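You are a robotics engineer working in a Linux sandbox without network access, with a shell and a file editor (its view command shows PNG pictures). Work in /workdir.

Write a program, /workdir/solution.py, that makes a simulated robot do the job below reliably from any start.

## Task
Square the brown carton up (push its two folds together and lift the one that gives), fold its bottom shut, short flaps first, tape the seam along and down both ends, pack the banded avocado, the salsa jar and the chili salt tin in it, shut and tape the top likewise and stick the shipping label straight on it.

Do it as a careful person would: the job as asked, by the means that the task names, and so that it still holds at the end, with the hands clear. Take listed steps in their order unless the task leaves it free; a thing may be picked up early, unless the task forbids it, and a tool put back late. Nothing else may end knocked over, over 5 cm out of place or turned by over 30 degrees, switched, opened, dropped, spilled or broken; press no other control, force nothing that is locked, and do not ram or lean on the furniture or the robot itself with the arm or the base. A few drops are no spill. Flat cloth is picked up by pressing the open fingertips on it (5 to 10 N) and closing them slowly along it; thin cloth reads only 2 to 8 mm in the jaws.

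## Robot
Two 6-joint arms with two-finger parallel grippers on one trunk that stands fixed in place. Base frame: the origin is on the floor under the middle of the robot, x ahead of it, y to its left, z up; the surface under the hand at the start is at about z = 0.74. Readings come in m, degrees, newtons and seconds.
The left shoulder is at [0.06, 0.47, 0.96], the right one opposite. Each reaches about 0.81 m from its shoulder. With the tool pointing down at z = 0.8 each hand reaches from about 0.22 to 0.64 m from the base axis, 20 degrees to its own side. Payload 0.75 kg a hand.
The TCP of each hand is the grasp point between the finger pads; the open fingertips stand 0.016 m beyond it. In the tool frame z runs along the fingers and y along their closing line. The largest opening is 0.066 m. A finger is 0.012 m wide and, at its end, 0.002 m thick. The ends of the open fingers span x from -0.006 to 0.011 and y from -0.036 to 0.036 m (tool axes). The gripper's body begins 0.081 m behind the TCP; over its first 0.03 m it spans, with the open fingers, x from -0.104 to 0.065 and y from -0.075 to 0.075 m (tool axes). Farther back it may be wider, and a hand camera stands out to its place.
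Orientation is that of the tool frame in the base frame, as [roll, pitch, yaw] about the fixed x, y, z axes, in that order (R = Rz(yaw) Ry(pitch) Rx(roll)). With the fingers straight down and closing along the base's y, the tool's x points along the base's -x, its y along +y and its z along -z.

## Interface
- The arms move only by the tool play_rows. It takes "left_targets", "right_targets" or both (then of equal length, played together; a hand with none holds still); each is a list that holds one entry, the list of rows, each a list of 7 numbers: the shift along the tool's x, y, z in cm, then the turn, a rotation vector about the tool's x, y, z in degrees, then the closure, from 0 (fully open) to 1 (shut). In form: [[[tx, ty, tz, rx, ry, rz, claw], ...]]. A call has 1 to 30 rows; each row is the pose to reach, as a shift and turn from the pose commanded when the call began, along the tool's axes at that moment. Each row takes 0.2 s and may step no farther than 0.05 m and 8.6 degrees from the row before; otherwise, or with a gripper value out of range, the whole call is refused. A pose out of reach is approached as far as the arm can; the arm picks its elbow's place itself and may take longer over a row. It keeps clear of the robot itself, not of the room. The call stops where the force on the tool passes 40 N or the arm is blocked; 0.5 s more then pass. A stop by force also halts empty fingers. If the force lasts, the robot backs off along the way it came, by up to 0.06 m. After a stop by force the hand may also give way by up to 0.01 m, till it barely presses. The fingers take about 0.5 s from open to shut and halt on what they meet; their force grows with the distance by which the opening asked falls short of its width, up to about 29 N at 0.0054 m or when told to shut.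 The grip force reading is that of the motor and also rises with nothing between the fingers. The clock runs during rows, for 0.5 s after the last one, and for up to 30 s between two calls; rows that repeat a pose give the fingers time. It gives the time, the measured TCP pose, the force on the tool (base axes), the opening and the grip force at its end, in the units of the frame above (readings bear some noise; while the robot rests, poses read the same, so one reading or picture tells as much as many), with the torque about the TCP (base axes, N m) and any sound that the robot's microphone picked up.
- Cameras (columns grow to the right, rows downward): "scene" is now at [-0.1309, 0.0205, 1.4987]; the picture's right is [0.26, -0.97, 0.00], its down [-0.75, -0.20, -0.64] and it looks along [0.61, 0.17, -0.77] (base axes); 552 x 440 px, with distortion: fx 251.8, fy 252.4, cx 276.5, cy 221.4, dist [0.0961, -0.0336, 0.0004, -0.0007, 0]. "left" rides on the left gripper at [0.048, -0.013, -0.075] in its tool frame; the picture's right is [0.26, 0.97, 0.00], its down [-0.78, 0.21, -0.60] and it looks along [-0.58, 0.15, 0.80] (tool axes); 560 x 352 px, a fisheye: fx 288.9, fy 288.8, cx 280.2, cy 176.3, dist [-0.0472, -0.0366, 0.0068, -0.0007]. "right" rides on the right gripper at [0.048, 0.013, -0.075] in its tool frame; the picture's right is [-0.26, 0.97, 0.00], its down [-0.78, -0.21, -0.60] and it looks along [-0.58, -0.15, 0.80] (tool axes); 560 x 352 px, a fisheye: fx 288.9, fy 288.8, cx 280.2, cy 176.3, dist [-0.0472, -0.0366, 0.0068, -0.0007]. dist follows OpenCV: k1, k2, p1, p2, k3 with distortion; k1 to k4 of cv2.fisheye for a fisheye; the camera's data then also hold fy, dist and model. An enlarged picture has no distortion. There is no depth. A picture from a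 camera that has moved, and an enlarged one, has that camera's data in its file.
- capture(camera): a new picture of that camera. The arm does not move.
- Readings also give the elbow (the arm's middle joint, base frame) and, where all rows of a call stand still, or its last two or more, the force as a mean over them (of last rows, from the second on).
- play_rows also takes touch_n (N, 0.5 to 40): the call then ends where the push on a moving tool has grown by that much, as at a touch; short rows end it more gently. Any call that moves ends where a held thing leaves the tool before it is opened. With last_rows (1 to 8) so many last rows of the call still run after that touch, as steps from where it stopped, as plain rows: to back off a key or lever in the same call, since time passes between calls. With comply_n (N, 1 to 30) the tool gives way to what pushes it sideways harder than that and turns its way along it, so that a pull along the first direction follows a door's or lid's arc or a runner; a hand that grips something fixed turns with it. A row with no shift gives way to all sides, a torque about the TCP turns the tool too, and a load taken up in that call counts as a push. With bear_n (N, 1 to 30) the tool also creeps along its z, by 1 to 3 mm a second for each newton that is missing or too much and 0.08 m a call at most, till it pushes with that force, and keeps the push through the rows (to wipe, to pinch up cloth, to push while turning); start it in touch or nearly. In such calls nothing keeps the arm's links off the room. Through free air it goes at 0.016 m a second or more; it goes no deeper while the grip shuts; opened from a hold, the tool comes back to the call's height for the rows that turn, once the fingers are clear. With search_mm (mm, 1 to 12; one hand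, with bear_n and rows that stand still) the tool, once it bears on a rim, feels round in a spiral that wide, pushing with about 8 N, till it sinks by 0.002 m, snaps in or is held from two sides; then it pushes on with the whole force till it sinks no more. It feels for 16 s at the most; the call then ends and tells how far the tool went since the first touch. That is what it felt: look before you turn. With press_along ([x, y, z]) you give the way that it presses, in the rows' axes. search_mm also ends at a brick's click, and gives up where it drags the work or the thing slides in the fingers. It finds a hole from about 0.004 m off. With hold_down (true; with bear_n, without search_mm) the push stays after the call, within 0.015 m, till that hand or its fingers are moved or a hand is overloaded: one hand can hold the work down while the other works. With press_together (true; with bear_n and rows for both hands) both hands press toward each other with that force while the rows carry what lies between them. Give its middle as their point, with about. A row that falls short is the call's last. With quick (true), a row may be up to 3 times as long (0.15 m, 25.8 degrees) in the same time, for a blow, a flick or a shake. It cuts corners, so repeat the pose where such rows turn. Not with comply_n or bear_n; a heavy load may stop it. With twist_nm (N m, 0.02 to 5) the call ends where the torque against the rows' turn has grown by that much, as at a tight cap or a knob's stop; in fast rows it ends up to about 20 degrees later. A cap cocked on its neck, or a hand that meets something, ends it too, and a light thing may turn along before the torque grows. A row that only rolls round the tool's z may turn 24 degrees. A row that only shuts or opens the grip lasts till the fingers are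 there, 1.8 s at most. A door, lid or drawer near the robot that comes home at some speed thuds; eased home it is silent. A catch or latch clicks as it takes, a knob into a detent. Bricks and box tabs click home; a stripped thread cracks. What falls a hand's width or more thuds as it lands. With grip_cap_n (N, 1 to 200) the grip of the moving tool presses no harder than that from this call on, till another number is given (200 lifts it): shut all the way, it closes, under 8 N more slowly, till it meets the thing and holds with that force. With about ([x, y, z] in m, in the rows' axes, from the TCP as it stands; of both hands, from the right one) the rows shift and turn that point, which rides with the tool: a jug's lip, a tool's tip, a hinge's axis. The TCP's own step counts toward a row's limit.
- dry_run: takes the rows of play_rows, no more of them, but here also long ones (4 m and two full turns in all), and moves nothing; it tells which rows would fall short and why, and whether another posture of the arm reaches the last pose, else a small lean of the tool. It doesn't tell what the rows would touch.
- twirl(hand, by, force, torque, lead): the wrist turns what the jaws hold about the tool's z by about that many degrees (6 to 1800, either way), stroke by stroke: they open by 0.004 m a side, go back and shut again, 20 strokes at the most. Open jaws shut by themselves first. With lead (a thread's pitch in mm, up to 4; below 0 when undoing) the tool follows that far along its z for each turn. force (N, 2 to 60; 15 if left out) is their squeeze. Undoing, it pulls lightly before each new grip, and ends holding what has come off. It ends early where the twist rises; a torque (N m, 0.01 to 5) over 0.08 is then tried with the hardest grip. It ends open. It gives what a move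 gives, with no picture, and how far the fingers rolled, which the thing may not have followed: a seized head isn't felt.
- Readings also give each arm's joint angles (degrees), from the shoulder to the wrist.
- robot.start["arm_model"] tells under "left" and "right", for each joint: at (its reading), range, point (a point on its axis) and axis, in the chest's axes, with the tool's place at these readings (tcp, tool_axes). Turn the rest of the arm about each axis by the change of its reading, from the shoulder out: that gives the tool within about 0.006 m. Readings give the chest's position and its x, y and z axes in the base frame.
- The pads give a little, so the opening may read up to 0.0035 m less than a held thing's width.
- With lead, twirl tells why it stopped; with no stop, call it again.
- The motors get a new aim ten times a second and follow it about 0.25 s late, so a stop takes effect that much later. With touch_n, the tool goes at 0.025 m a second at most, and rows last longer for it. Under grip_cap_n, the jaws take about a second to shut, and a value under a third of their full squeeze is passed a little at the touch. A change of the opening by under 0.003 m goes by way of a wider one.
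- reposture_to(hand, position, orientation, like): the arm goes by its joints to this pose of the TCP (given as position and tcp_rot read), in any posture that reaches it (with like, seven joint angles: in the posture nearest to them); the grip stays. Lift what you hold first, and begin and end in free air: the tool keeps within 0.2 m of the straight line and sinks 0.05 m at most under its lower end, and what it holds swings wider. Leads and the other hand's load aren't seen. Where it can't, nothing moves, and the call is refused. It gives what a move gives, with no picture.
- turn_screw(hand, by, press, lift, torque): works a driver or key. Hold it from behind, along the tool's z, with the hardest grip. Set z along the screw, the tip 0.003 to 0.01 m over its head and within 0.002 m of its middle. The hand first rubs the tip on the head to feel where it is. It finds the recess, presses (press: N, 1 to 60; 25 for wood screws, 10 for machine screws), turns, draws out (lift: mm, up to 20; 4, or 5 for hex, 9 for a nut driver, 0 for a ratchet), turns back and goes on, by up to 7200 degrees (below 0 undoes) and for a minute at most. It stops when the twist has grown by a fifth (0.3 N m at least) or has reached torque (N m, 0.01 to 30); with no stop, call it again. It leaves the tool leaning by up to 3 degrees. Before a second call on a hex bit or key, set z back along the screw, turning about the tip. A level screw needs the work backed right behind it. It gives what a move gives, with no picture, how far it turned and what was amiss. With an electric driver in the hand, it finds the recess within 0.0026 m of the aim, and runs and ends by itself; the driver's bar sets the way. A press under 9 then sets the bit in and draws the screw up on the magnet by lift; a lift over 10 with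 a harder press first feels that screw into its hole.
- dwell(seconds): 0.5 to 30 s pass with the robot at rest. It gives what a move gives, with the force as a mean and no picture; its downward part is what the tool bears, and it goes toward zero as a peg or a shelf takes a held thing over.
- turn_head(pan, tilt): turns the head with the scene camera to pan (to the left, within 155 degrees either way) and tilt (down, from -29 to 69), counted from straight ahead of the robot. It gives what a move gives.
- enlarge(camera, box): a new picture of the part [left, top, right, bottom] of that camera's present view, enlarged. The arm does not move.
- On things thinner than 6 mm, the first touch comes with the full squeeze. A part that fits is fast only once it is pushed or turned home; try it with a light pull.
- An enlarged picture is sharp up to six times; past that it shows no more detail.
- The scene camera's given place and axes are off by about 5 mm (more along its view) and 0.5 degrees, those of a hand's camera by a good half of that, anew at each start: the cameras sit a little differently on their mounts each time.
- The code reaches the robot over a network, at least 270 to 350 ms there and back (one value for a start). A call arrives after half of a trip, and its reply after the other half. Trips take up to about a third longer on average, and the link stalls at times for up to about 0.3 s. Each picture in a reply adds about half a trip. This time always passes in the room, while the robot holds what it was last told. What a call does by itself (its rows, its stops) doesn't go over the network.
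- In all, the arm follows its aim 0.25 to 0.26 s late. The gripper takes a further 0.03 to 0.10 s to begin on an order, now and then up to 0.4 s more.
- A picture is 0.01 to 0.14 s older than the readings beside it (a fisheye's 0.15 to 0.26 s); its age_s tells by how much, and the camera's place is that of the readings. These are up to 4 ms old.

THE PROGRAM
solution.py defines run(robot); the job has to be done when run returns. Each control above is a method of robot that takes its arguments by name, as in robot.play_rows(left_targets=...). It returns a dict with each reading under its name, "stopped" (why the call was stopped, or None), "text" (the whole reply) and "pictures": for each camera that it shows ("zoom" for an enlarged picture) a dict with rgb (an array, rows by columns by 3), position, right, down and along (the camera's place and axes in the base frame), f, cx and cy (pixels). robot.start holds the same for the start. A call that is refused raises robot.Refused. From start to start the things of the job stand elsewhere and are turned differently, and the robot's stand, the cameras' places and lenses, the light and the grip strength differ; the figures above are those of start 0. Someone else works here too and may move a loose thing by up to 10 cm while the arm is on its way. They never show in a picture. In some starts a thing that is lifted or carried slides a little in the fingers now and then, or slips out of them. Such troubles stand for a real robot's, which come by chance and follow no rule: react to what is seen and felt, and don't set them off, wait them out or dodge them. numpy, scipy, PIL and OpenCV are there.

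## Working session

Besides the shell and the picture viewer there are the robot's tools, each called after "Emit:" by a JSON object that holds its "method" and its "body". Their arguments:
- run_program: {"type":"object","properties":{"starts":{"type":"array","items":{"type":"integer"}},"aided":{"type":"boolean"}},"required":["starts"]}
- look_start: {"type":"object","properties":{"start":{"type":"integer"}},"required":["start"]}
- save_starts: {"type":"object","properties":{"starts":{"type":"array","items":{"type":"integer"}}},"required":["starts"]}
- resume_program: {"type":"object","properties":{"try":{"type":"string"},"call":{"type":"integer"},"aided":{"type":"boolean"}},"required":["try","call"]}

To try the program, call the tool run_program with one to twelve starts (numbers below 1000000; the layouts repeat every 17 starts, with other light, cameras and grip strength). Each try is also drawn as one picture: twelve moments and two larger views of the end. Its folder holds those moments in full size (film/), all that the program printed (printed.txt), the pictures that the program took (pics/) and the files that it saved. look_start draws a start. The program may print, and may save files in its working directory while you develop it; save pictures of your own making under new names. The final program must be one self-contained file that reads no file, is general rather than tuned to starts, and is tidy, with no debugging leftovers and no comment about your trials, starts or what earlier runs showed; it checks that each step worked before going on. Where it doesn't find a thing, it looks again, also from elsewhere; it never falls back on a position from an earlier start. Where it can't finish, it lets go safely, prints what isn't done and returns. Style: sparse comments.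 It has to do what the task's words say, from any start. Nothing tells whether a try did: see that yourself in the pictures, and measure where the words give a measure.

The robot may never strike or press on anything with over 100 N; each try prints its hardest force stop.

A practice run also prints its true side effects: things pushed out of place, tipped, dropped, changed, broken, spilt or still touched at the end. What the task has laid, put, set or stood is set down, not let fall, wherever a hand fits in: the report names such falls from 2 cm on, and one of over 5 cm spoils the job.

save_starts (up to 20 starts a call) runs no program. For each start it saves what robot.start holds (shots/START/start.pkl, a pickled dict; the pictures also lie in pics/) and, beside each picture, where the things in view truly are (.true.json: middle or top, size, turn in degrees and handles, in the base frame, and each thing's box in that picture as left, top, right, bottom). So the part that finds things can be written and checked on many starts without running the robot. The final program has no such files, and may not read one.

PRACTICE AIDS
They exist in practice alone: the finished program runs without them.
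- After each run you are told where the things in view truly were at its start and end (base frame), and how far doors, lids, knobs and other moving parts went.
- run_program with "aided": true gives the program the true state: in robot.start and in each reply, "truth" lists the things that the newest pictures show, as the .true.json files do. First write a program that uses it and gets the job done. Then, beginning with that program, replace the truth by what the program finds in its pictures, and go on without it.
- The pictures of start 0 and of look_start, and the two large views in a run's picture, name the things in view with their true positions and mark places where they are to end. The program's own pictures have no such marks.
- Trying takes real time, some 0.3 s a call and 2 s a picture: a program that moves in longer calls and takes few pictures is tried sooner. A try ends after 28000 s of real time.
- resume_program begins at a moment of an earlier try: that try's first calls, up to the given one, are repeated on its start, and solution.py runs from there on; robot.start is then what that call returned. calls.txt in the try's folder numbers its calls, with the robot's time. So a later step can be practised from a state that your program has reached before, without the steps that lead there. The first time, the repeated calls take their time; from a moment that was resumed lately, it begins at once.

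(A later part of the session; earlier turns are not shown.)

```bash
cd /workdir; cat src/55_square.py src/60_flaps.py src/65_tape.py src/70_flip.py src/75_goods.py src/80_label.py
```

```text
# ---------------------------------------------------------------- the flat carton

FOLD, FLAT_WIDTH, FLAT_TOP = 0.17, 0.12, TABLE + 0.011
FLAT_RIM = np.array([p for p in lattice((-170, 170), (-120, 120), (0, 0)) if abs(p[0]) > 0.169 or abs(p[1]) > 0.119])
ANCHOR_GAP, SLIDE = 0.014, 0.04


def slid(angle):
    return np.interp(angle, (45, 80), (0, SLIDE))


def anchor_pose(fold, yaw, angle=0, push=None):
    """The left fingertips at the left fold; as the wall rises to angle they climb it and lean back."""
    u = rz(yaw)[:, 0]
    tip = fold + u * slid(angle) + (u * cos(angle + 6) + Z * sin(angle + 6)) * np.interp(angle, (28, 46), (0, 0.033))
    return at_tip(tip, tool(yaw, np.interp(angle, (50, 80), (21, 33))), 0, push)


def lifter_pose(fold, yaw, angle=0, push=None):
    """The right fingertips at the right fold, which swings up round the right wall's foot."""
    tip = fold + rz(yaw)[:, 0] * (slid(angle) + WIDTH * (cos(angle) - 1)) + Z * WIDTH * sin(angle)
    return at_tip(tip, tool(yaw + 180, 35, 90), 0.011, push)


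def squaring_ways(place, yaw, offset):
    left, right = (vec(*place[:2], TABLE + 0.003) + rz(yaw) @ vec(s * (FOLD + ANCHOR_GAP), offset, 0) for s in (-1, 1))
    return {'left': [anchor_pose(left + Z * 0.05, yaw)] + [anchor_pose(left, yaw, a) for a in (0, 45, 65, 90)],
            'right': [lifter_pose(right + Z * 0.05, yaw)] + [lifter_pose(right, yaw, a) for a in (0, 30, 60, 90, 125)]}


def lying_centre(place, yaw):
    return vec(*place[:2], TABLE + HALF_WIDTH) + rz(yaw)[:, 0] * (SLIDE + LENGTH / 2 - FOLD)


def squaring_room(blocks, place, yaw, offset, enough=-1):
    """The least margin (mm or degrees) of carton, hands and arms for squaring the carton up at a place."""
    ways = squaring_ways(place, yaw, offset)
    leaning = lattice((0, 140), (-120, 120), (0, 0)) @ turn(-Y * 128).T + X * (SLIDE - FOLD - CARD) - Z * 0.01
    tests = (lambda: 1000 * clearance(place + np.vstack([FLAT_RIM, leaning]) @ rz(yaw).T, blocks) - 5,
             lambda: 1000 * clearance(np.vstack([hand_points(*pose[:3]) for pose in ways['left']]), blocks),
             lambda: 1000 * clearance(np.vstack([hand_points(*pose[:3]) for pose in ways['right'][:3]]), blocks),
             lambda: ease('left', ways['left']), lambda: ease('right', ways['right']),
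             lambda: ease('right', stand_way(lying_centre(place, yaw), yaw, WORK, HALF_DEPTH + FLAP)))
    room = []
    for test in tests:
        room.append(test())
        if room[-1] < enough:
            break
    return room


# ---------------------------------------------------------------- the flaps

UNDERSIDE = vec(0.012, 0, -0.004)


def start_short_flap(rig, carton, name):
    """A finger's sloping back presses on the edge and draws the flap in, which also squares the walls."""
    R = tool(heading(-carton.hinge(name)[1]), 38, -90 if name == 'far' else 90)
    beyond = -carton.hinge(name)[1] * 0.019 - Z * 0.009

    def pose(angle, over=0, force=0):
        return at_tip(carton.on_flap(name, angle, FLAP)[0] + beyond + Z * over, R, 0, -Z * force)

    rig.enter('right', [pose(0, 0.02), pose(45)])
    rig.settle('right')
    rig.move(right=[pose(0, 0.003)] + [pose(a, 0, 6) for a in range(5, 46, 10)], step=0.008)
    rig.move(right=[pose(30, 0.004), pose(15, 0.015)], step=0.01)
    rig.rise('right')


def short_flap_pose(carton, hand, angle, off=0, force=0):
    """The left hand's shut fingers on the near flap, or the right hand's far finger on the far one."""
    if hand == 'left':
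        point, normal = carton.on_flap('near', angle, np.interp(angle, (30, 100), (0.046, 0.038)), off + 0.002)
        return at_tip(point, tool(carton.yaw, 47), 0, -normal * force)
    point, normal = carton.on_flap('far', angle, np.interp(angle, (30, 90), (0.046, 0.052)), off + 0.002)
    point = point - carton.u * JAWS / 2 - carton.n * np.interp(angle, (55, 95), (0, 0.03))
    return at_tip(point, tool(carton.yaw + 90, 3, 180), JAWS, -normal * force)


def fold_short_flaps(rig, carton):
    """Each hand folds one flap and takes the other's push; then the right hand's open fingers hold both down."""
    first = dict(left=carton.flaps['near'], right=carton.flaps['far'])
    for h in HANDS:
        rig.enter(h, [short_flap_pose(carton, h, first[h], 0.012), short_flap_pose(carton, h, 100)])
    rig.settle(*HANDS)
    rig.move(**{h: [short_flap_pose(carton, h, max(first[h], a * gain), 0, min(5, a / 18)) for a in range(0, 101, 10)]
                for h, gain in zip(HANDS, (1.06, 1))}, step=0.008)
    rig.move(right=at_tip(carton.at(0, -0.03, -0.011), rig.goal('right')[1], JAWS, -Z * 4), step=0.004)
    rig.move(left=[short_flap_pose(carton, 'left', 85, 0.01), short_flap_pose(carton, 'left', 20, 0.025)], step=0.01)
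    rig.rise('left')


def edge_pose(carton, hand, angle, over=0, force=0):
    """The finger's underside lies on a long flap's edge and pins the carton down while it drags the flap in."""
    point = carton.on_flap(hand, angle, FLAP)[0] + Z * over
    along, swerve = (-0.04, 25) if hand == 'left' else (0, 0)
    R = tool(heading(carton.hinge(hand)[1]) + swerve, np.interp(angle, (60, 90), (62, 57)))
    contact = UNDERSIDE + Z * np.interp(angle, (55, 90), (0, 0.026))
    return point + carton.u * along - R @ contact, R, 0, -Z * force


def fold_long_flap(rig, carton, hand, to):
    first = carton.flaps[hand]
    rig.enter(hand, [edge_pose(carton, hand, first, 0.02)] + [edge_pose(carton, hand, a) for a in (0, 45, 90)])
    rig.settle(hand)
    rig.move(**{hand: [edge_pose(carton, hand, a, 0, 6) for a in np.linspace(first, to, 7)]}, step=0.007)


def leave_long_flap(rig, carton, hand):
    rig.move(**{hand: [edge_pose(carton, hand, a, 0.004) for a in (75, 60, 45)] + [edge_pose(carton, hand, 40, 0.02)]},
             step=0.008)
    rig.rise(hand)
    carton.flaps[hand] = 45


def fold_first_long_flap(rig, carton):
    """The right hand keeps the short flaps down meanwhile, or the long one would jam on their edges."""
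    fold_long_flap(rig, carton, 'left', 65)
    rig.rise('right')
    rig.move(left=[edge_pose(carton, 'left', a, 0, 8) for a in (78, 90)], step=0.007)
    leave_long_flap(rig, carton, 'left')
    carton.flaps.update(near=86, far=86)


def slide_carton(rig, carton, place, yaw):
    """Takes the standing carton by its right long flap and draws it to a place."""
    point = carton.on_flap('right', carton.flaps['right'], 0.035, -CARD / 2)[0]
    goal = vec(*place[:2], carton.centre[2])
    grasp = at_tip(point, tool(carton.yaw, 10))
    way = carried(grasp, [(carton.centre, rz(carton.yaw)), (goal, rz(yaw))])
    rig.enter('right', [(grasp[0] + Z * 0.05, grasp[1], 0.04)] + way)
    rig.move(right=way[0], step=0.012)
    if pinch(rig, 'right') > 0.001:
        rig.move(right=way[1], step=0.01, swing=2)
        rig.settle('right')
        carton.centre, carton.yaw = goal, yaw
    rig.move(right=(None, None, 0.03), rows=4)
    rig.rise('right')


def hold_flaps_shut(rig, carton):
    R = tool(carton.yaw - 20, 45)
    rig.enter('left', [at_tip(carton.at(-0.06, 0, 0.065), R, JAWS), at_tip(carton.at(-0.06), R)])
    rig.settle('left')
    rig.move(left=at_tip(carton.at(-0.06, 0, 0.007), R, JAWS, -Z * 15), step=0.006)


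# ---------------------------------------------------------------- the tape gun

GRIP, ROLLER, ROLLER_RADIUS = vec(-0.056, -0.0175, 0), vec(0.1415, -0.0505, 0), 0.012
GUN_BODY = np.vstack([lattice((-153, -33), (-28, -6), (-18, 18)), drum(55, (-29, 0, 29), 33.5, 7.5),
                      lattice((130, 153), (-62, -25), (-29, 29))])
GUN_HEIGHT = TABLE + 0.029


class Gun:
    """The gun in the right hand; its x runs from the handle to the roller, its z along the roll's axis."""

    def __init__(self, rig):
        self.rig = rig
        self.seat(tool(0, 52, 180).T, tool(0, 52, 180).T @ -(GRIP - Z * 0.005))

    def seat(self, axes, origin):
        """Takes the gun's axes and origin in the tool frame."""
        self.axes, self.origin, self.roller = axes, origin, origin + axes @ ROLLER

    def carry(self):
        arm = self.rig.arms['right']
        arm.load, arm.lever = (0.3, self.origin + self.axes @ X * 0.02), self.roller
        arm.held = self.origin + GUN_BODY @ self.axes.T

    def fit(self, view):
        """Finds the gun's seat in the fingers from its red hub and the dark end of its roller."""
        p, R = self.rig.pose('right')
        tone, size, grip = tones(view.rgb), view.metres_per_pixel(p), -self.axes.T @ self.origin
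        marks = ((tone[..., 1], 0.25, 37, (33.5, 7.5), 25), (-tone[..., 0], 0.4, 12, (141.5, -50.5), 27))

        def score(tried, scale):
            turns, total = Rotation.from_rotvec(tried[:, :3], degrees=True).as_matrix(), 0
            for image, step, radius, centre, height in marks:
                image, rings = cv2.GaussianBlur(image, (0, 0), 0.5 * scale / size), []
                for r in (max(1, radius - 1500 * scale), radius + 1500 * scale):
                    local = (drum(r, (height,), *centre) - grip) @ turns.transpose(0, 2, 1) + tried[:, None, 3:]
                    rings.append(sample(image, view.project(p + local @ (R @ self.axes).T)))
                total = total + np.tanh((rings[0] - rings[1]) / step).mean(1) / 2
            return total

        x, value = anneal(score, np.zeros(6), vec(0.7, 5, 0.5, 0.008, 0.001, 0.004),
                          (0.006, 0.005, 0.004, 0.003, 0.002, 0.0015, 0.0015))
        axes = self.axes @ turn(x[:3])
        self.seat(axes, self.axes @ x[3:] - axes @ grip)
        return value

    def pose(self, roller, travel, lean, push=None):
        """The hand's pose with the roller at a place and the handle leaning back from the upright."""
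        R = np.c_[-Z, -travel, np.cross(Z, travel)] @ rz(-lean) @ self.axes.T
        return roller - R @ self.roller, R, 0, push


def take_gun(rig, centre, yaw):
    gun, p, R = Gun(rig), centre + rz(yaw) @ GRIP, rz(yaw) @ tool(0, 36, 180)
    rig.enter('right', [(p - R[:, 2] * 0.07, R, JAWS), (p, R)])
    rig.settle('right')
    rig.move(right=(p, R), step=0.01)
    rig.move(right=(None, None, 0), rows=5)
    rig.move(right=(), rows=2)
    gun.carry()
    rig.move(right=(p + Z * 0.06, rz(yaw) @ gun.axes.T), step=0.01)
    return gun


def put_gun_down(rig, gun, centre, yaw):
    p, R = centre - rz(yaw) @ gun.axes.T @ gun.origin, rz(yaw) @ tool(0, 38, 180)
    rig.enter('right', [(p + Z * 0.07, rz(yaw) @ gun.axes.T), (p, R)])
    rig.move(right=(p + Z * 0.02, R), step=0.008)
    arm = rig.arms['right']
    arm.load, arm.lever, arm.held = (0, np.zeros(3)), TIP, np.zeros((0, 3))
    rig.move(right=(p, R, None, -Z), step=0.004)
    rig.move(right=(None, None, JAWS), rows=4)
    rig.shift('right', -R[:, 2] * 0.07)
    rig.rise('right')


def tape_pose(gun, carton, along, up, lean, onward=0, down=0):
    """The roller's axis by along and up from the middle of the shut top, pushed toward the near end and down."""
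    return gun.pose(carton.at(along, 0, CARD + up), -carton.u, lean, -carton.u * onward - Z * down)


def tape_way(gun, carton):
    r, F = ROLLER_RADIUS, 8
    wall = END + r
    stages = ([(wall + 0.025, 0.04, 15), (wall + 0.025, -0.05, 15)],
              [(wall + 0.008, -0.048, 15), (wall, -0.036, 15, 10.5)],
              [(wall, 0.004, 15, 10.5), (END - 0.02, r + 0.008, 14)],
              [(END - 0.022, r, 12, 0, F), (-0.01, r, 0, 1, F)],
              [(0.03 - END, r, -35, 0, F)],
              [(0.012 - END, r, -55, 0, F), (-END, r, -60, 0, 4), (-wall, 0.008, -66, 0, 1),
               (-wall - 0.003, -0.012, -66, 0, 1)],
              [(-wall, -0.012, -66, -F, 1), (-wall, -0.05, -66, -F, 1)],
              [(-wall, -0.054, -38, -F, 1)],
              [(-wall - 0.035, -0.054, -38), (-wall - 0.035, 0.04, -30)])
    return [[tape_pose(gun, carton, *step) for step in stage] for stage in stages]


def steady_pose(carton, over=0, force=0):
    return at_tip(carton.at(0.005, 0.04, CARD + over), tool(carton.yaw - 62, 60, -90), 0, -Z * force)


# ---------------------------------------------------------------- turning the carton

def resting_height(angle, foot=HALF_DEPTH + FLAP):
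    """Height of the walls' middle when the carton leans by angle from standing on an end that is foot below."""
    return TABLE + foot * cos(angle) + HALF_WIDTH * sin(angle)


def carried(grasp, frames):
    """The hand's poses while the thing that it holds goes through the frames (origin, axes)."""
    (p, R), (c0, M0) = grasp[:2], frames[0]
    return [(c + M @ M0.T @ (p - c0), M @ M0.T @ R) for c, M in frames]


def pinch(rig, hand):
    rig.move(**{hand: (None, None, 0)}, rows=5)
    rig.move(**{hand: ()}, rows=2)
    return rig.gap(hand)


def lay_way(carton, place):
    start = carton.at(0, 0, -HALF_DEPTH)
    grasp = at_tip(carton.at(END - 0.025, -WIDTH / 2 - 0.0015) * vec(1, 1, 0) + Z * (TABLE + 0.022),
                   tool(carton.yaw + 180, 57))
    frames = [(start, rz(carton.yaw))]
    for angle, part in ((4, 0), (12, 0.3), (25, 0.6), (45, 0.85), (60, 1), (75, 1), (90, 1)):
        c = (start + (place - start) * part) * vec(1, 1, 0) + Z * (resting_height(angle) + 0.012)
        frames.append((c, rz(carton.yaw + (-90 - carton.yaw) * part) @ turn(-X * angle)))
    return carried(grasp, frames)


def lay_on_side(rig, carton, place):
    """Takes the upturned carton by the end of a long flap on which it stands, and lays it down, mouth to the robot."""
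    way = lay_way(carton, place)
    p, R = way[0]
    rig.enter('left', [steady_pose(carton, 0.02)])
    rig.move(left=steady_pose(carton, 0, 12), step=0.006)
    rig.enter('right', [(p + carton.u * 0.045, R, 0.024)] + way)
    rig.settle('right')
    rig.move(right=(p, R, None, -carton.u * 3), step=0.006)
    gap = pinch(rig, 'right')
    rig.park('left')
    return way, gap


def stand_way(centre, yaw, place, foot):
    """For the carton on its side: takes the upper flap that points to the robot and swings it upright."""
    u, v = rz(yaw)[:, 0], rz(yaw)[:, 1]
    hinge, way = centre - v * HALF_DEPTH + Z * (HALF_WIDTH - 0.002), []
    for angle in range(0, 91, 15):
        part, swing = min(1, angle / 30), rz((WORK_YAW - yaw) * max(0, angle - 30) / 60)
        c = (centre + (place - centre) * part) * vec(1, 1, 0) + Z * (resting_height(90 - angle, foot) + 0.02 * part)
        R = tool(yaw + 90, 66 * (1 - angle / 90), -90)
        way.append(at_tip(c + swing @ (turn(-u * angle) @ (hinge - centre) - R[:, 2] * 0.025), swing @ R)[:2])
    return way


def stand_up(rig, centre, yaw, place, foot):
    way = stand_way(centre, yaw, place, foot)
    p, R = way[0]
    rig.enter('right', [(p - rz(yaw)[:, 1] * 0.065 - Z * 0.004, R, JAWS)] + way)
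    rig.move(right=(p - Z * 0.004,))
    rig.move(right=(p, R, 0), rows=5)
    rig.move(right=(), rows=2)
    rig.move(right=way[1:])
    rig.shift('right', -Z * 0.017, step=0.004)
    rig.move(right=(None, None, 0.03), rows=4)
    rig.shift('right', Z * 0.06)


# ---------------------------------------------------------------- the goods

# rest: height of the thing's place over its floor; down: from there to the fingertips; slot: along, across, azimuth, tilt.
Grasp = namedtuple('Grasp', 'rest down width force mass slot')
GRASPS = {'tin': Grasp(0.032, 0.009, 0.048, 15, 0.06, (0.033, 0.029, 65, 25)),
          'avocado': Grasp(0.027, 0.002, 0.054, 9, 0.13, (-0.033, 0.029, 115, 25)),
          'jar': Grasp(0.066, 0.01, 0.044, 18, 0.15, (0.022, -0.032, -65, 15))}


def standing_ways(scene, name, place, yaw, tilt):
    """Ways down to a good at place on which the hand stays clear of the rest, each with its clearance in mm."""
    tip, blocks = place - Z * GRASPS[name].down, scene.obstacles(name) + [TABLE_TOP]
    for azimuth in (yaw, yaw + 180) if name == 'avocado' else range(0, 360, 20):
        R = tool(azimuth, tilt)
        way = [at_tip(tip + Z * up, R)[:2] for up in (0.07, 0.035, 0)]
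        room = 1000 * clearance(np.vstack([hand_points(*pose) for pose in way]), blocks)
        if room > 3:
            yield room, way


def best_carry(scene, hand, name, tilt, targets, height):
    """The best way down to the good, up to height and on to one of the targets' ways, as (rating, pick, put)."""
    good, best = scene.things[name], (0, None, None)
    targets = [(room, put) for room, put in targets if ease(hand, put) > 4]
    for room, pick in standing_ways(scene, name, good.place, good.yaw, tilt) if targets else ():
        for space, put in targets if ease(hand, pick) > 4 else ():
            over = [within_reach(hand, vec(*p[:2], height), R) for p, R in (pick[0], put[0])]
            rating = min(room, space, ease(hand, pick[::-1] + over + put), 15) \
                - norm(rotvec(pick[0][1].T @ put[0][1])) / 100
            best = max(best, (rating, pick + over[:1], over[1:] + put), key=lambda option: option[0])
    return best


def packing_way(carton, name):
    """The hand enters in the middle between the short flaps and goes sideways only once it is past their edges."""
    grasp = GRASPS[name]
    along, across, azimuth, tilt = grasp.slot
    middle = FLAP * (sin(carton.flaps['near']) - sin(carton.flaps['far'])) / 2
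    entry = carton.at(middle + 0.1 * sin(tilt) * cos(azimuth), across)
    slot = carton.at(along, across) * vec(1, 1, 0) + Z * (TABLE + max(0.008 + grasp.rest - grasp.down, 0.036))
    R = tool(carton.yaw + azimuth, tilt)
    return [at_tip(tip, R)[:2] for tip in (entry + Z * 0.03, entry - Z * 0.016, slot)]


def plan_packing(scene, name):
    height = scene.carton.centre[2] + FLAP + 0.035 + GRASPS[name].rest
    return best_carry(scene, 'right', name, GRASPS[name].slot[3], [(15, packing_way(scene.carton, name))], height)


def plan_relay(scene, name):
    """The left hand's way with the good to a free spot from which the right hand can pack it."""
    good, tray, blocks = scene.things[name], scene.things['tray'].blocks()[0], scene.obstacles(name, 'tray')
    front = (tray.centre - np.abs(tray.axes) @ tray.half)[0] + 0.035
    spots = lattice((1000 * front, 480), (-80, 160), (1000 * TRAY_FLOOR,) * 2)[::2]
    for spot in sorted(spots, key=lambda spot: norm(spot[:2] - vec(0.33, 0.03))):
        if rim_distance(tray, spot) < good.radius * 0.7 + 0.012 or clearance(spot, blocks) < good.radius + 0.012:
            continue
        place = vec(*spot[:2], scene.floor(spot) + GRASPS[name].rest)
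        for yaw in (90, 70, 110, 50, 30) if name == 'avocado' else (0,):
            trial = copy.copy(scene)
            trial.things = {**scene.things, name: copy.copy(good)}
            trial.things[name].place, trial.things[name].yaw = place, yaw
            for tilt in (25, 40, 52) if plan_packing(trial, name)[0] > 7 else ():
                plan = best_carry(scene, 'left', name, tilt, standing_ways(scene, name, place + Z * 0.001, yaw, tilt),
                                  TABLE + 0.1 + GRASPS[name].rest)
                if plan[0] > 5:
                    return plan, place
    raise Failed(f'there is no way to bring the {name} to the carton')


def rim_distance(tray, spot):
    return abs((np.abs((spot - tray.centre) @ tray.axes) - tray.half)[:2].max() + 0.005)


def pick_up(scene, hand, name, pick, put):
    """Tells whether the good has arrived over the place for it."""
    rig, grasp = scene.rig, GRASPS[name]
    rig.enter(hand, [(*pick[-1], JAWS)] + pick[:-1] + pick[-1:] + put)
    if scene.moved(name):
        return False
    rig.move(**{hand: pick[1]})
    rig.settle(hand)
    rig.move(**{hand: pick[2]}, step=0.007)
    rig.move(**{hand: (None, None, 0)}, rows=3, grip_cap_n=grasp.force)
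    rig.move(**{hand: ()}, rows=5)
    rig.arms[hand].load = (grasp.mass, TIP)
    if rig.holds(hand, grasp.width) and rig.move(**{hand: pick[1]}, step=0.008) \
            and rig.move(**{hand: pick[-1:] + put[:1]}, step=0.02, swing=5) and rig.holds(hand, grasp.width):
        return True
    if rig.holds(hand, grasp.width):
        rig.move(**{hand: pick[-1:] + pick[:-1]}, step=0.012)
    let_go(rig, hand, JAWS, [(rig.goal(hand)[0] + Z * 0.06,)])
    return False


def lower(rig, hand, put):
    """Tells whether the hand got all the way down."""
    rig.move(**{hand: put[:2]}, step=0.012)
    rig.settle(hand)
    return rig.move(**{hand: put[2:]}, step=0.006) and rig.lag(hand)[2] > -0.008


def let_go(rig, hand, gap, way):
    rig.arms[hand].load = (0, np.zeros(3))
    rig.move(**{hand: (None, None, gap)}, rows=4)
    rig.move(**{hand: way}, step=0.012, grip_cap_n=200)
    rig.rise(hand)


def relay(scene, name):
    (_, pick, put), place = plan_relay(scene, name)
    if pick_up(scene, 'left', name, pick, put):
        lower(scene.rig, 'left', put)
        let_go(scene.rig, 'left', JAWS, put[-2:0:-1])
        scene.things[name].place = place
    scene.rig.park('left')


def lower_into_carton(scene, name, top):
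    rig = scene.rig
    for attempt in range(3):
        put = packing_way(scene.measure(), name)
        put.insert(0, (vec(*put[0][0][:2], top), put[0][1]))
        if lower(rig, 'right', put) or attempt == 2:
            break
        rig.move(right=put[-2::-1], step=0.012)
    let_go(rig, 'right', min(JAWS, GRASPS[name].width + 0.012), put[-2::-1])


def pack(scene, name):
    for _ in range(6):
        scene.find(name)
        rating, pick, put = plan_packing(scene, name)
        if rating < 4:
            relay(scene, name)
        elif pick_up(scene, 'right', name, pick, put):
            lower_into_carton(scene, name, put[0][0][2])
            scene.things[name].place = None
            return
        else:
            scene.rig.park('right')
    raise Failed(f'the {name} could not be packed')


# ---------------------------------------------------------------- the label

LABEL_LENGTH, LABEL_WIDTH, LABEL_BITE = 0.114, 0.076, 0.014


def label_pose(centre, yaw, tilt, roll, gap=None, back=0):
    """The fingertips over and under the end of a label that lies at centre."""
    return at_tip(centre - rz(yaw)[:, 0] * (LABEL_LENGTH / 2 - LABEL_BITE + back), tool(yaw, tilt, roll), gap)
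```

```bash
cd /workdir; cat src/dev.py dev/aid.py dev/box0.py dev/gun0.py dev/t.py dry.py tmp/data.py tmp/p2.py tmp/p3.py show.sh
```

```text
# ================= development only
import pickle, os, copy
np.set_printoptions(precision=4,suppress=True,linewidth=170)
LOG=open('log.txt','w') if os.environ.get('OFFLINE') is None else None
def fm(v,n=0,k=1): return '('+','.join('%.*f'%(n,x*k) for x in v)+')'
def mm(v): return fm(v,0,1000)
def log(*a): print(*a,file=LOG,flush=True)
DRY=False; TRUTH={}; SNAP=[]; MEM={}; NCALL=[0]
_call=Rig.call
def call(self,name,**args):
    r=_call(self,name,**args); NCALL[0]+=1
    if 'truth' in r:
        [TRUTH.pop(k) for k in list(TRUTH) if 'carton' in k]; TRUTH.update({t['name']:t for t in r['truth']})
    t=[l[:220] for l in r['text'].split('\n') if l.strip() and not l.startswith(('left_','right_','time','chest','head','right joints','left joints')) and 'truth' not in l and not l.startswith('stops so far')]
    if t and name not in('enlarge','capture'): log('   #%d'%NCALL[0],*t[:3])
    if 'left_position' in r: pickle.dump((name,args,{k:v for k,v in r.items() if k not in('pictures',)},{h:(a.q,a.aim,a.drag,a.trim,a.push,a.offset) for h,a in self.arms.items()}),open('hist.pkl','ab'))
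    return r
Rig.call=call
def mark(name,rig,eye,*more):
    "state for resuming after the call just made"
    st={k:v for k,v in rig.__dict__.items() if k!='robot'}; st['reply']={k:v for k,v in rig.reply.items() if k!='pictures'}; st['arms']={h:dict(a.__dict__) for h,a in rig.arms.items()}
    pickle.dump((st,eye.correction,eye.whole,[{k:v for k,v in m.__dict__.items() if k not in('rig','eye')} for m in more],NCALL[0],dict(TRUTH)),open('mark_%s.pkl'%name,'wb'))
    log('MARK',name,'call',NCALL[0],'t',rig.reply['time_s'])
def resume(robot,run,name):
    st,corr,whole,more,n,T=pickle.load(open('/workdir/runs/%s/mark_%s.pkl'%(run,name),'rb'))
    rig=Rig.__new__(Rig); A={h:Arm(h) for h in HANDS}
    for h in HANDS: A[h].__dict__.update(st['arms'][h])
    rig.robot=robot; rig.ceiling=.84; rig.__dict__.update(st); rig.arms=A; eye=Eye.__new__(Eye); eye.rig=rig; eye.correction=corr; eye.whole=whole; NCALL[0]=n
    f='/workdir/runs/030_%s/D.pkl'%run.split('_')[1]
    if os.path.exists(f): TRUTH.update({k:v for k,v in pickle.load(open(f,'rb'))[1].items() if 'carton' not in k})
    TRUTH.update(T)
    return rig,eye,more
def tr(n): return TRUTH.get(n)
def angles():
    s=''
    for n,t in TRUTH.items():
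        if n=='brown carton': s='C%s y%.0f t%.0f'%(mm(t['centre']),t['yaw'],t['tilt'])+s
        elif n.endswith('wall'):
            if 'w=' not in s: s+=' w=%.0f'%(180-t['now'] if 'back' in n else t['now'])
        elif n.endswith('flap') and abs(t['now'])>1.5: s+=' %s%s=%.0f'%(n.split()[2][0].replace('b','k'),n.split()[3][0],t['now'])
    return s
def brief(rig,tag='',hands=HANDS):
    log(tag,*[h[0]+mm(rig.tip(h))+'e'+mm(rig.pose(h)[0]-rig.goal(h)[0])+'F'+fm(rig.force(h)) for h in hands],angles())
def away(rig):
    rig.call('turn_head',pan=-100,tilt=-25); rig.call('capture',camera='scene')
def shot(eye,name,p,r=0.15):
    v=eye.look(np.array(p,float),r); cv2.imwrite('s_%s.png'%name,(255*(v.rgb[...,::-1]/255)**.75).astype(np.uint8)); return v
def handshot(rig,h,name):
    p=rig.call('capture',camera=h)['pictures'][h]; cv2.imwrite('s_%s.png'%name,p['rgb'][...,::-1]); return p
def begin(robot):
    rig=Rig(robot)
    for h in HANDS: rig.reposture(h,*PARK[h])
    eye=Eye(rig); calibrate(rig,eye); log([a.offset.round(1) for a in rig.arms.values()],eye.correction); eye.look(vec(.42,-.12,.76),.5); mark('cal',rig,eye); return rig,eye
def guntrue(R0):
    t=tr('red tape gun'); c=vec(*t['centre']); h=vec(*t['handles'][0])-c
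    def f(v):
        R=turn(v)@R0
        return np.r_[(R@vec(-0.093,-0.0175,0)-h)*1000,np.degrees(np.arccos(min(1,R[2,2])))-t['tilt'],v*.05]
    return c,turn(least_squares(f,np.zeros(3)).x)@R0
TN={'tray':'goods tray','avocado':'banded avocado','jar':'salsa jar','tin':'chili salt tin','label':'shipping label','tape gun':'red tape gun','flat carton':'brown carton'}
def smark(name,sc,**extra):
    mark(name,sc.rig,sc.eye); pickle.dump((sc.wood,{n:(t.place,t.yaw,t.height) for n,t in sc.things.items()},sc.carton and sc.carton.__dict__,extra),open('scene_%s.pkl'%name,'wb'))
def sresume(robot,run,name):
    rig,eye,_=resume(robot,run,name); f='/workdir/runs/%s/scene_%s.pkl'%(run,name)
    if not os.path.exists(f): sc=Scene(rig,eye); sc.survey(); return sc,rig,eye
    sc=Scene.__new__(Scene); sc.rig,sc.eye,sc.things,sc.carton=rig,eye,known_things(),None
    sc.wood,T,C,extra=pickle.load(open(f,'rb')); MEM.update(extra)
    for n,t in sc.things.items(): t.place,t.yaw,t.height=T[n]
    if C: sc.carton=Carton(0,0,0); sc.carton.__dict__.update(C)
    return sc,rig,eye
def klog(k):
    l,r=tr('brown carton left wall'),tr('brown carton right wall'); e=''
    if l and r and not DRY:
        l,r=vec(*l['centre']),vec(*r['centre']); e='err%s y%+.1f'%(mm((k.block().centre*0+k.centre-(rz(k.yaw)@turn(X*90*k.lying))[:,2]*.051-(l+r)/2)[:2]),wrap(k.yaw-heading(r-l),180))
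    log('  carton',mm(k.centre),'y%.1f s%.1f'%(k.yaw,k.skew),fm(list(k.flaps.values())),'%.2f'%k.score,e,'|',angles().partition(' t')[2][2:])
_measure=Scene.measure
def measure(self,*a,**k): c=_measure(self,*a,**k); klog(c); return c
Scene.measure=measure
def glog(tag,n,k=None):
    t=tr(TN[n]); log('  ',tag,n,'none' if not t else (mm(vec(*t['centre']) if k is None else (vec(*t['centre'])-k.centre*vec(1,1,0))@rz(k.yaw)),'y%.0f t%.0f'%(t['yaw'],t['tilt'])))
def boxtrue(rig,eye,p):
    eye.look(vec(*p),.3)
    W=[tr('brown carton %s wall'%n) for n in('left','right','back')]
    log('  truth',*[(n[13:],t['centre'],t.get('pivot'),t.get('axis'),t.get('now')) for n,t in TRUTH.items() if n.startswith('brown carton') and 'pivot' in t and ('bottom' in n)])
def carry(rig,frames,B0,squeeze=6,**kw):
    c0,R0=B0; way={}
    for h,s in zip(HANDS,(1,-1)):
        p,R=rig.goal(h); way[h]=[(c+Rb@R0.T@(p-c0),Rb@R0.T@R,None,Rb[:,0]*s*squeeze) for c,Rb in frames]
    return rig.move(**way,**kw)
def clampway(h,frames,point,floor=.82,angles=(0,15,30,45,60,75,90),verbose=0):
    s=1 if h=='left' else -1; c0,R0=frames[0]; u=R0[:,0]; out=[]
    for a in angles:
      for tilt in (50,60,70,80):
        for roll in (0,180):
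            R=turn(u*a)@tool(heading(u*s),tilt,roll); g=at_tip(point,R)
            way=[(g[0]-s*u*.03+Z*.05,R)]+[(c+M@R0.T@(g[0]-c0),M@R0.T@R) for c,M in frames]
            low=min(hand_points(*w)[:len(HAND_BODY),2].min() for w in way)-floor
            q,m=posture(h,way); out.append((min(m,low*1000+5),m,low,a,tilt,roll,way))
    out.sort(key=lambda o:-o[0])
    if verbose: [print(h,fm(o[:2]),'%.3f'%o[2],o[3:6]) for o in out[:6]]
    return out[0][-1]
def truebox():
    "centre, axes (u,v,n) from the truth"
    g=lambda n:vec(*tr('brown carton '+n)['centre'])
    l,r=g('left wall'),g('right wall'); c=(l+r)/2; u=unit(r-l)
    v=unit(g('left wall')-vec(*tr('brown carton left bottom flap')['pivot'])) if tr('brown carton left bottom flap') else None
    return c,u,v
def tb(tag):
    try: c,u,v=truebox(); log('   ',tag,'c',mm(c),'u',fm(u,2),'v',fm(v,2),angles())
    except Exception as e: log('   ',tag,'no truth',e,angles())
def gunlog(rig,gun,tag,k=None):
    p,R=rig.pose('right'); RG=R@gun.axes; x=(); f=(lambda P:mm(P)) if k is None else (lambda P:mm((P-k.centre-Z*CARD)@np.c_[k.u,k.n,Z]))
    if tr('red tape gun') and not DRY:
        c,Rt=guntrue(RG); x=('true',f(c+Rt@ROLLER),'dR',fm(rotvec(RG.T@Rt)),'grip',mm(Rt.T@(p-c)))
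    log(tag,'goal',f(rig.goal('right')[0]+rig.goal('right')[1]@gun.roller),'est',f(p+R@gun.roller),*x,'F',fm(rig.force('right')),'g%.1f'%(rig.gap('right')*1000),angles())
def gunfix(rig,gun):
    if DRY: return
    p,R=rig.pose('right'); c,Rt=guntrue(R@gun.axes); gun.seat(R.T@Rt,R.T@(c-p)); gun.carry(); log('   hold',fm(gun.axes.T[:,2],2),'beta %.0f'%np.degrees(np.arcsin(gun.axes.T[0,2])))
def savegun(gun,n='G'): pickle.dump((gun.axes,gun.origin),open(n+'.pkl','wb'))
def loadgun(rig,run,n='G'): g=Gun(rig); g.seat(*pickle.load(open('/workdir/runs/%s/%s.pkl'%(run,n),'rb'))); return g
def run(robot):
    sc,rig,eye=sresume(robot,'063_start19','cal')
    f=sc.find('flat carton',vec(.43,-.17),.22); yaw=f.yaw; u=rz(yaw)[:,0]; c=f.place
    W=squaring_ways(c,yaw,-.03)
    for h in HANDS: rig.enter(h,W[h])
    rig.move(left=(W['left'][1][0]+Z*.01,),right=(W['right'][1][0]+Z*.012,),step=.01); rig.settle(*HANDS); eye.look(c,.35); brief(rig,'lo')
    log(rig.feel('right',-Z,2,.03,step=.004),rig.feel('left',-Z,2,.03,step=.004)); brief(rig,'down')
    rig.shift('left',0,-Z*20); A=rig.tip('left'); brief(rig,'anchor')
    log(rig.feel('right',-u,4,.06,step=.012)); brief(rig,'in')
    rig.shift('right',0,-u*14-Z*2); brief(rig,'push')
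    shot(eye,'0r',rig.tip('right'),.06); eye.look(c,.35)
    B=rig.goal('right')[0]+rig.goal('right')[1]@TIP; B=B-u*(rig.lag('right')@u); log(mm(B),mm(rig.goal('right')[1][:,1]))
    for w in (0,2,4,8,18,28):
        r=u*cos(w)+Z*sin(w); d=unit(u*.2+r*.14); F=np.interp(w,(15,45,90),(14,11,7))
        rig.move(right=lifter_pose(B,yaw,w,-d*F-r*np.interp(w,(6,15),(0,2))),left=anchor_pose(A,yaw,w,-Z*np.interp(w,(18,28),(20,8))+u*np.interp(w,(18,28),(0,6))),step=.003 if w<11 else .008); brief(rig,w)
    if not DRY and tr('brown carton left wall')['now']<15: return away(rig)
    for w in (34,40,46,56,66,76,84,90):
        r=u*cos(w)+Z*sin(w); d=unit(u*.2+r*.14); F=np.interp(w,(15,45,90),(14,11,7))
        rig.move(right=lifter_pose(B,yaw,w,-d*F-r*2),left=anchor_pose(A,yaw,w,u*F*.9-Z*2),step=.008); brief(rig,w)
    shot(eye,'a',c+Z*.08,.25)
    rig.move(right=lifter_pose(B,yaw,92,-Z*14-u*5),rows=3); brief(rig,'press')
    rig.shift('left',-u*.012+Z*.005); rig.shift('left',-u*.05+Z*.12); brief(rig,'off'); rig.park('left')
    for w in (100,110,120,128):
        r=u*cos(w)+Z*sin(w); t=-u*sin(w)+Z*cos(w)
        rig.move(right=lifter_pose(B,yaw,w,-r*np.interp(w,(90,130),(14,6))+t*5),step=.008); brief(rig,w)
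    shot(eye,'b',c+Z*.08,.25)
    rig.move(right=[lifter_pose(B+Z*.002,yaw,w) for w in (120,110,100,90,80)],step=.008); brief(rig,80)
    rig.shift('right',u*.03+Z*.05); rig.park('right'); brief(rig,'free')
    sc.things['flat carton'].place=None; sc.carton=k=Carton(lying_centre(c,yaw)-rz(yaw)[:,1]*HALF_DEPTH,yaw,WALL,True); k.skew=-7; log(mm(k.centre))
    sc.measure(.02,5); shot(eye,'c',c+Z*.08,.25); smark('sq',sc)
    away(rig)
"kinematic dry run of solution.py: ideal arms, truth frozen"
import os,sys,shutil; shutil.rmtree('/tmp/dry',ignore_errors=True); os.makedirs('/tmp/dry'); src=open('/workdir/solution.py').read(); os.chdir('/tmp/dry')
exec(compile(src,'/workdir/solution.py','exec'))
class Robot:
    class Refused(Exception): pass
def fake(self,name,**a):
    r=dict(self.reply); r.update(stopped=None,text=''); r.pop('truth',None); NCALL[0]+=1
    for h in HANDS:
        arm=self.arms[h]; T=a.get(h+'_targets')
        if T:
            last=np.zeros(7)
            for t in np.array(T[0]):
                if norm(t[:3]-last[:3])>5 or norm(rotvec(turn(last[3:6]).T@turn(t[3:6])))>8.6: log('!! STEP',h,NCALL[0],t-last)
                last=t
            if not in_range(arm.q): log('!! RANGE',h,NCALL[0],arm.q)
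        if T or a.get('hand')==h:
            q=arm.q-arm.offset; p,R,_=forward(h,q)
            r[h+'_position']=p; r[h+'_tcp_rot']=Rotation.from_matrix(R).as_euler('xyz',degrees=True); r[h+'_joint angles']=np.insert(q,2,0); r[h+'_finger_gap']=max(arm.jaws,.003)
    self.reply=r
    if name in('enlarge','capture'):
        d=dict(rgb=np.zeros((20,20,3),np.uint8),f=1,cx=0,cy=0,right=X,down=Y,along=Z,position=Z*2); return dict(r,pictures={k:d for k in('zoom','scene','left','right')})
    return r
_enter=Rig.enter
def enter(self,h,way):
    W=[self.raised(h,*way[0][:2])]+way; q,m=posture(h,W,self.arms[h].q); st=max(stretch(h,*w[:2]) for w in way)
    log('!!' if m<8 or st>.59 else '  ','enter',h,'margin %.0f stretch %.3f'%(m,st),'q',fm(q) if q is not None else None)
    if m<8:
        for w in W: q=inverse(h,*w[:2],q); log('!!     %.3f'%stretch(h,*w[:2]),fm(q) if q is not None else None)
    return _enter(self,h,way)
Rig.enter=enter
def look_for(self,name,near,reach):
    t=self.things[name]
    if t.place is None: T=tr(TN[name]); t.yaw=T['yaw']+90*(name=='label'); t.place=vec(*T['centre'][:2],t.height)+rz(t.yaw)[:,0]*{'avocado':-.0055,'flat carton':.07}.get(name,0)
    return True
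Scene.look_for=look_for; Carton.fit=lambda *a:None; wood_tone=lambda v:np.zeros(3); Rig.holds=lambda *a,**k:True
DRY=True; Rig.call=fake; Rig.feel=lambda *a,**k:True
try: run(Robot())
except Failed as e: print('FAILED',e)
finally: print(*[l for l in open('log.txt') if '!!' in l or len(sys.argv)>1][:40],'calls',NCALL[0])
exec(open('/workdir/tmp/u2.py').read())
def truth(s):
    T={}
    for f in glob.glob('/workdir/shots/%d/pics/*.true.json'%(s%17)): T.update({t['name']:t for t in json.load(open(f))['things']})
    for d in ('030_start%d'%(s%17),'063_start%d'%(s%17+17)):
        for f in glob.glob('/workdir/runs/%s/mark_*.pkl'%d): T={**pickle.load(open(f,'rb'))[5],**T} if len(pickle.load(open(f,'rb')))>5 else T
    G={9:(.421,-.494,4),10:(.421,-.6,24),11:(.395,-.406,26),12:(.446,-.469,0),13:(.519,-.506,7),14:(.443,-.361,18),15:(.421,-.516,25),16:(.426,-.591,14),5:(.497,-.593,16),6:(.447,-.459,16),7:(.427,-.574,16)}
    if s%17 in G: g=G[s%17]; T['red tape gun']=dict(centre=[g[0],g[1],.769],yaw=g[2])
    if 'brown carton' not in T and 'brown carton inside' in T:
        t=T['brown carton inside']; T['brown carton']=dict(centre=vec(*t['top'][:2],.742)+rz(t['yaw'])[:,1]*.045,yaw=t['yaw'])
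    return T
def pics(s,c=True):
    d='063_start%d'%s; F=sorted(glob.glob('/workdir/runs/%s/pics/*zoom.png'%d))[17:]; k=corr(d) if c else np.zeros(6)
    return dict(zip(('L','M','R','tray','label','gun','flat'),[view(f,k) for f in F]))
exec(open('/workdir/tmp/data.py').read())
import time
def fake(s):
    T=truth(s); sc=Scene.__new__(Scene); sc.things=known_things(); sc.carton=None
    for n,tn in (('tray','goods tray'),('avocado','banded avocado'),('jar','salsa jar'),('tin','chili salt tin'),('label','shipping label'),('tape gun','red tape gun'),('flat carton','brown carton')):
        if tn not in T: continue
        t=sc.things[n]; t.yaw=T[tn]['yaw']+90*(n=='label'); t.place=vec(*T[tn]['centre'][:2],t.height)+rz(t.yaw)[:,0]*{'avocado':-.0055,'flat carton':.07}.get(n,0)
    return sc
if __name__=='__main__':
  for s in range(17):
    sc=fake(s); sc.things['flat carton'].place=None; sc.carton=Carton(vec(.41,min(-.17,sc.things['tray'].place[1]-.36),.843),-30,.103); o=[]; t0=time.time()
    for n in GOODS:
        p=plan_packing(sc,n)
        if p[0]>4: o.append('%s direct %.0f'%(n,p[0]))
        else:
            try: p=plan_relay(sc,n); o.append('%s relay %.0f t%.0f %s'%(n,p[0],np.degrees(np.arccos(-p[1][0][1][2,2])),mm(p[2][-1][0][:2])))
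            except Failed as e: o.append('%s FAIL'%n)
        sc.things[n].place=None
    print(s,'y %.2f'%sc.carton.centre[1],mm(sc.things['tape gun'].place[:2]) if sc.things['tape gun'].place is not None else '','gap %.0f'%(1000*clearance(sc.things['tray'].place+cuboid((-100,0,100),(-80,0,80),(0,))@rz(sc.things['tray'].yaw).T,[sc.carton.block()])),*o,'%.1fs'%(time.time()-t0),sep=' | ',flush=True)
import io,multiprocessing as mp
exec(open('/workdir/tmp/p2.py').read().split("if __name__")[0])
LEAF=Block(vec(.72,-.3,.9),np.eye(3),(.2,1,.4)); PL=Block(vec(-.11,0,.415),np.eye(3),(.6,2,.83))
def one(s):
    O=io.StringIO(); sc=fake(s); f=sc.things['flat carton']; B=sc.obstacles('flat carton')
    print(s,mm(f.place[:2]),'%.0f'%f.yaw,end=' | ',file=O)
    for park in (0,-.54,-.6,-.66):
        g=sc.things['tape gun']
        if park and park>g.place[1]-.02: continue
        if park: g.place=vec(.44,park,g.place[2]); g.yaw=5; B=[b for b in sc.obstacles('flat carton') if b is not ROOM_WALL]
        y0=f.yaw if f.yaw<0 else -90
        C=[(vec(x,y,f.place[2]),y0+d,o) for o in(0,-.03,.03) for x in np.arange(.35,.52,.01) for y in np.arange(-.36,0,.01) for d in ((0,) if f.yaw<0 else (0,10,20))]
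        C.sort(key=lambda c:norm(c[0]-f.place)); best=(-99,)
        for p,y,o in C:
            r=squaring_room(B,p,y,o,best[0])
            if min(r)>best[0]: best=(min(r),p,y,r,o)
            if best[0]>9: break
        print(park,*((mm((best[1]-f.place)[:2]),best[4],fm(best[3][:4])) if best[0]>3 else ('%.0f'%best[0],)),end=' | ',file=O)
        if best[0]>9: break
    return O.getvalue()
with mp.Pool() as P: print(*P.map(one,range(17)),sep='\n')
#!/bin/bash
# show.sh [cols] [scale] : log + montage of s_*.png of newest run
rm -f tmp/m.png
d=$(./last.sh); echo $d; cat $d/log.txt | cut -c1-${W:-230} | tail -${N:-60}; tail -5 $d/printed.txt | cut -c1-300
ls $d/s_*.png >/dev/null 2>&1 && python3 tmp/mont2.py ${1:-3} ${2:-0.8} $(ls -tr $d/s_*.png | sort)
```

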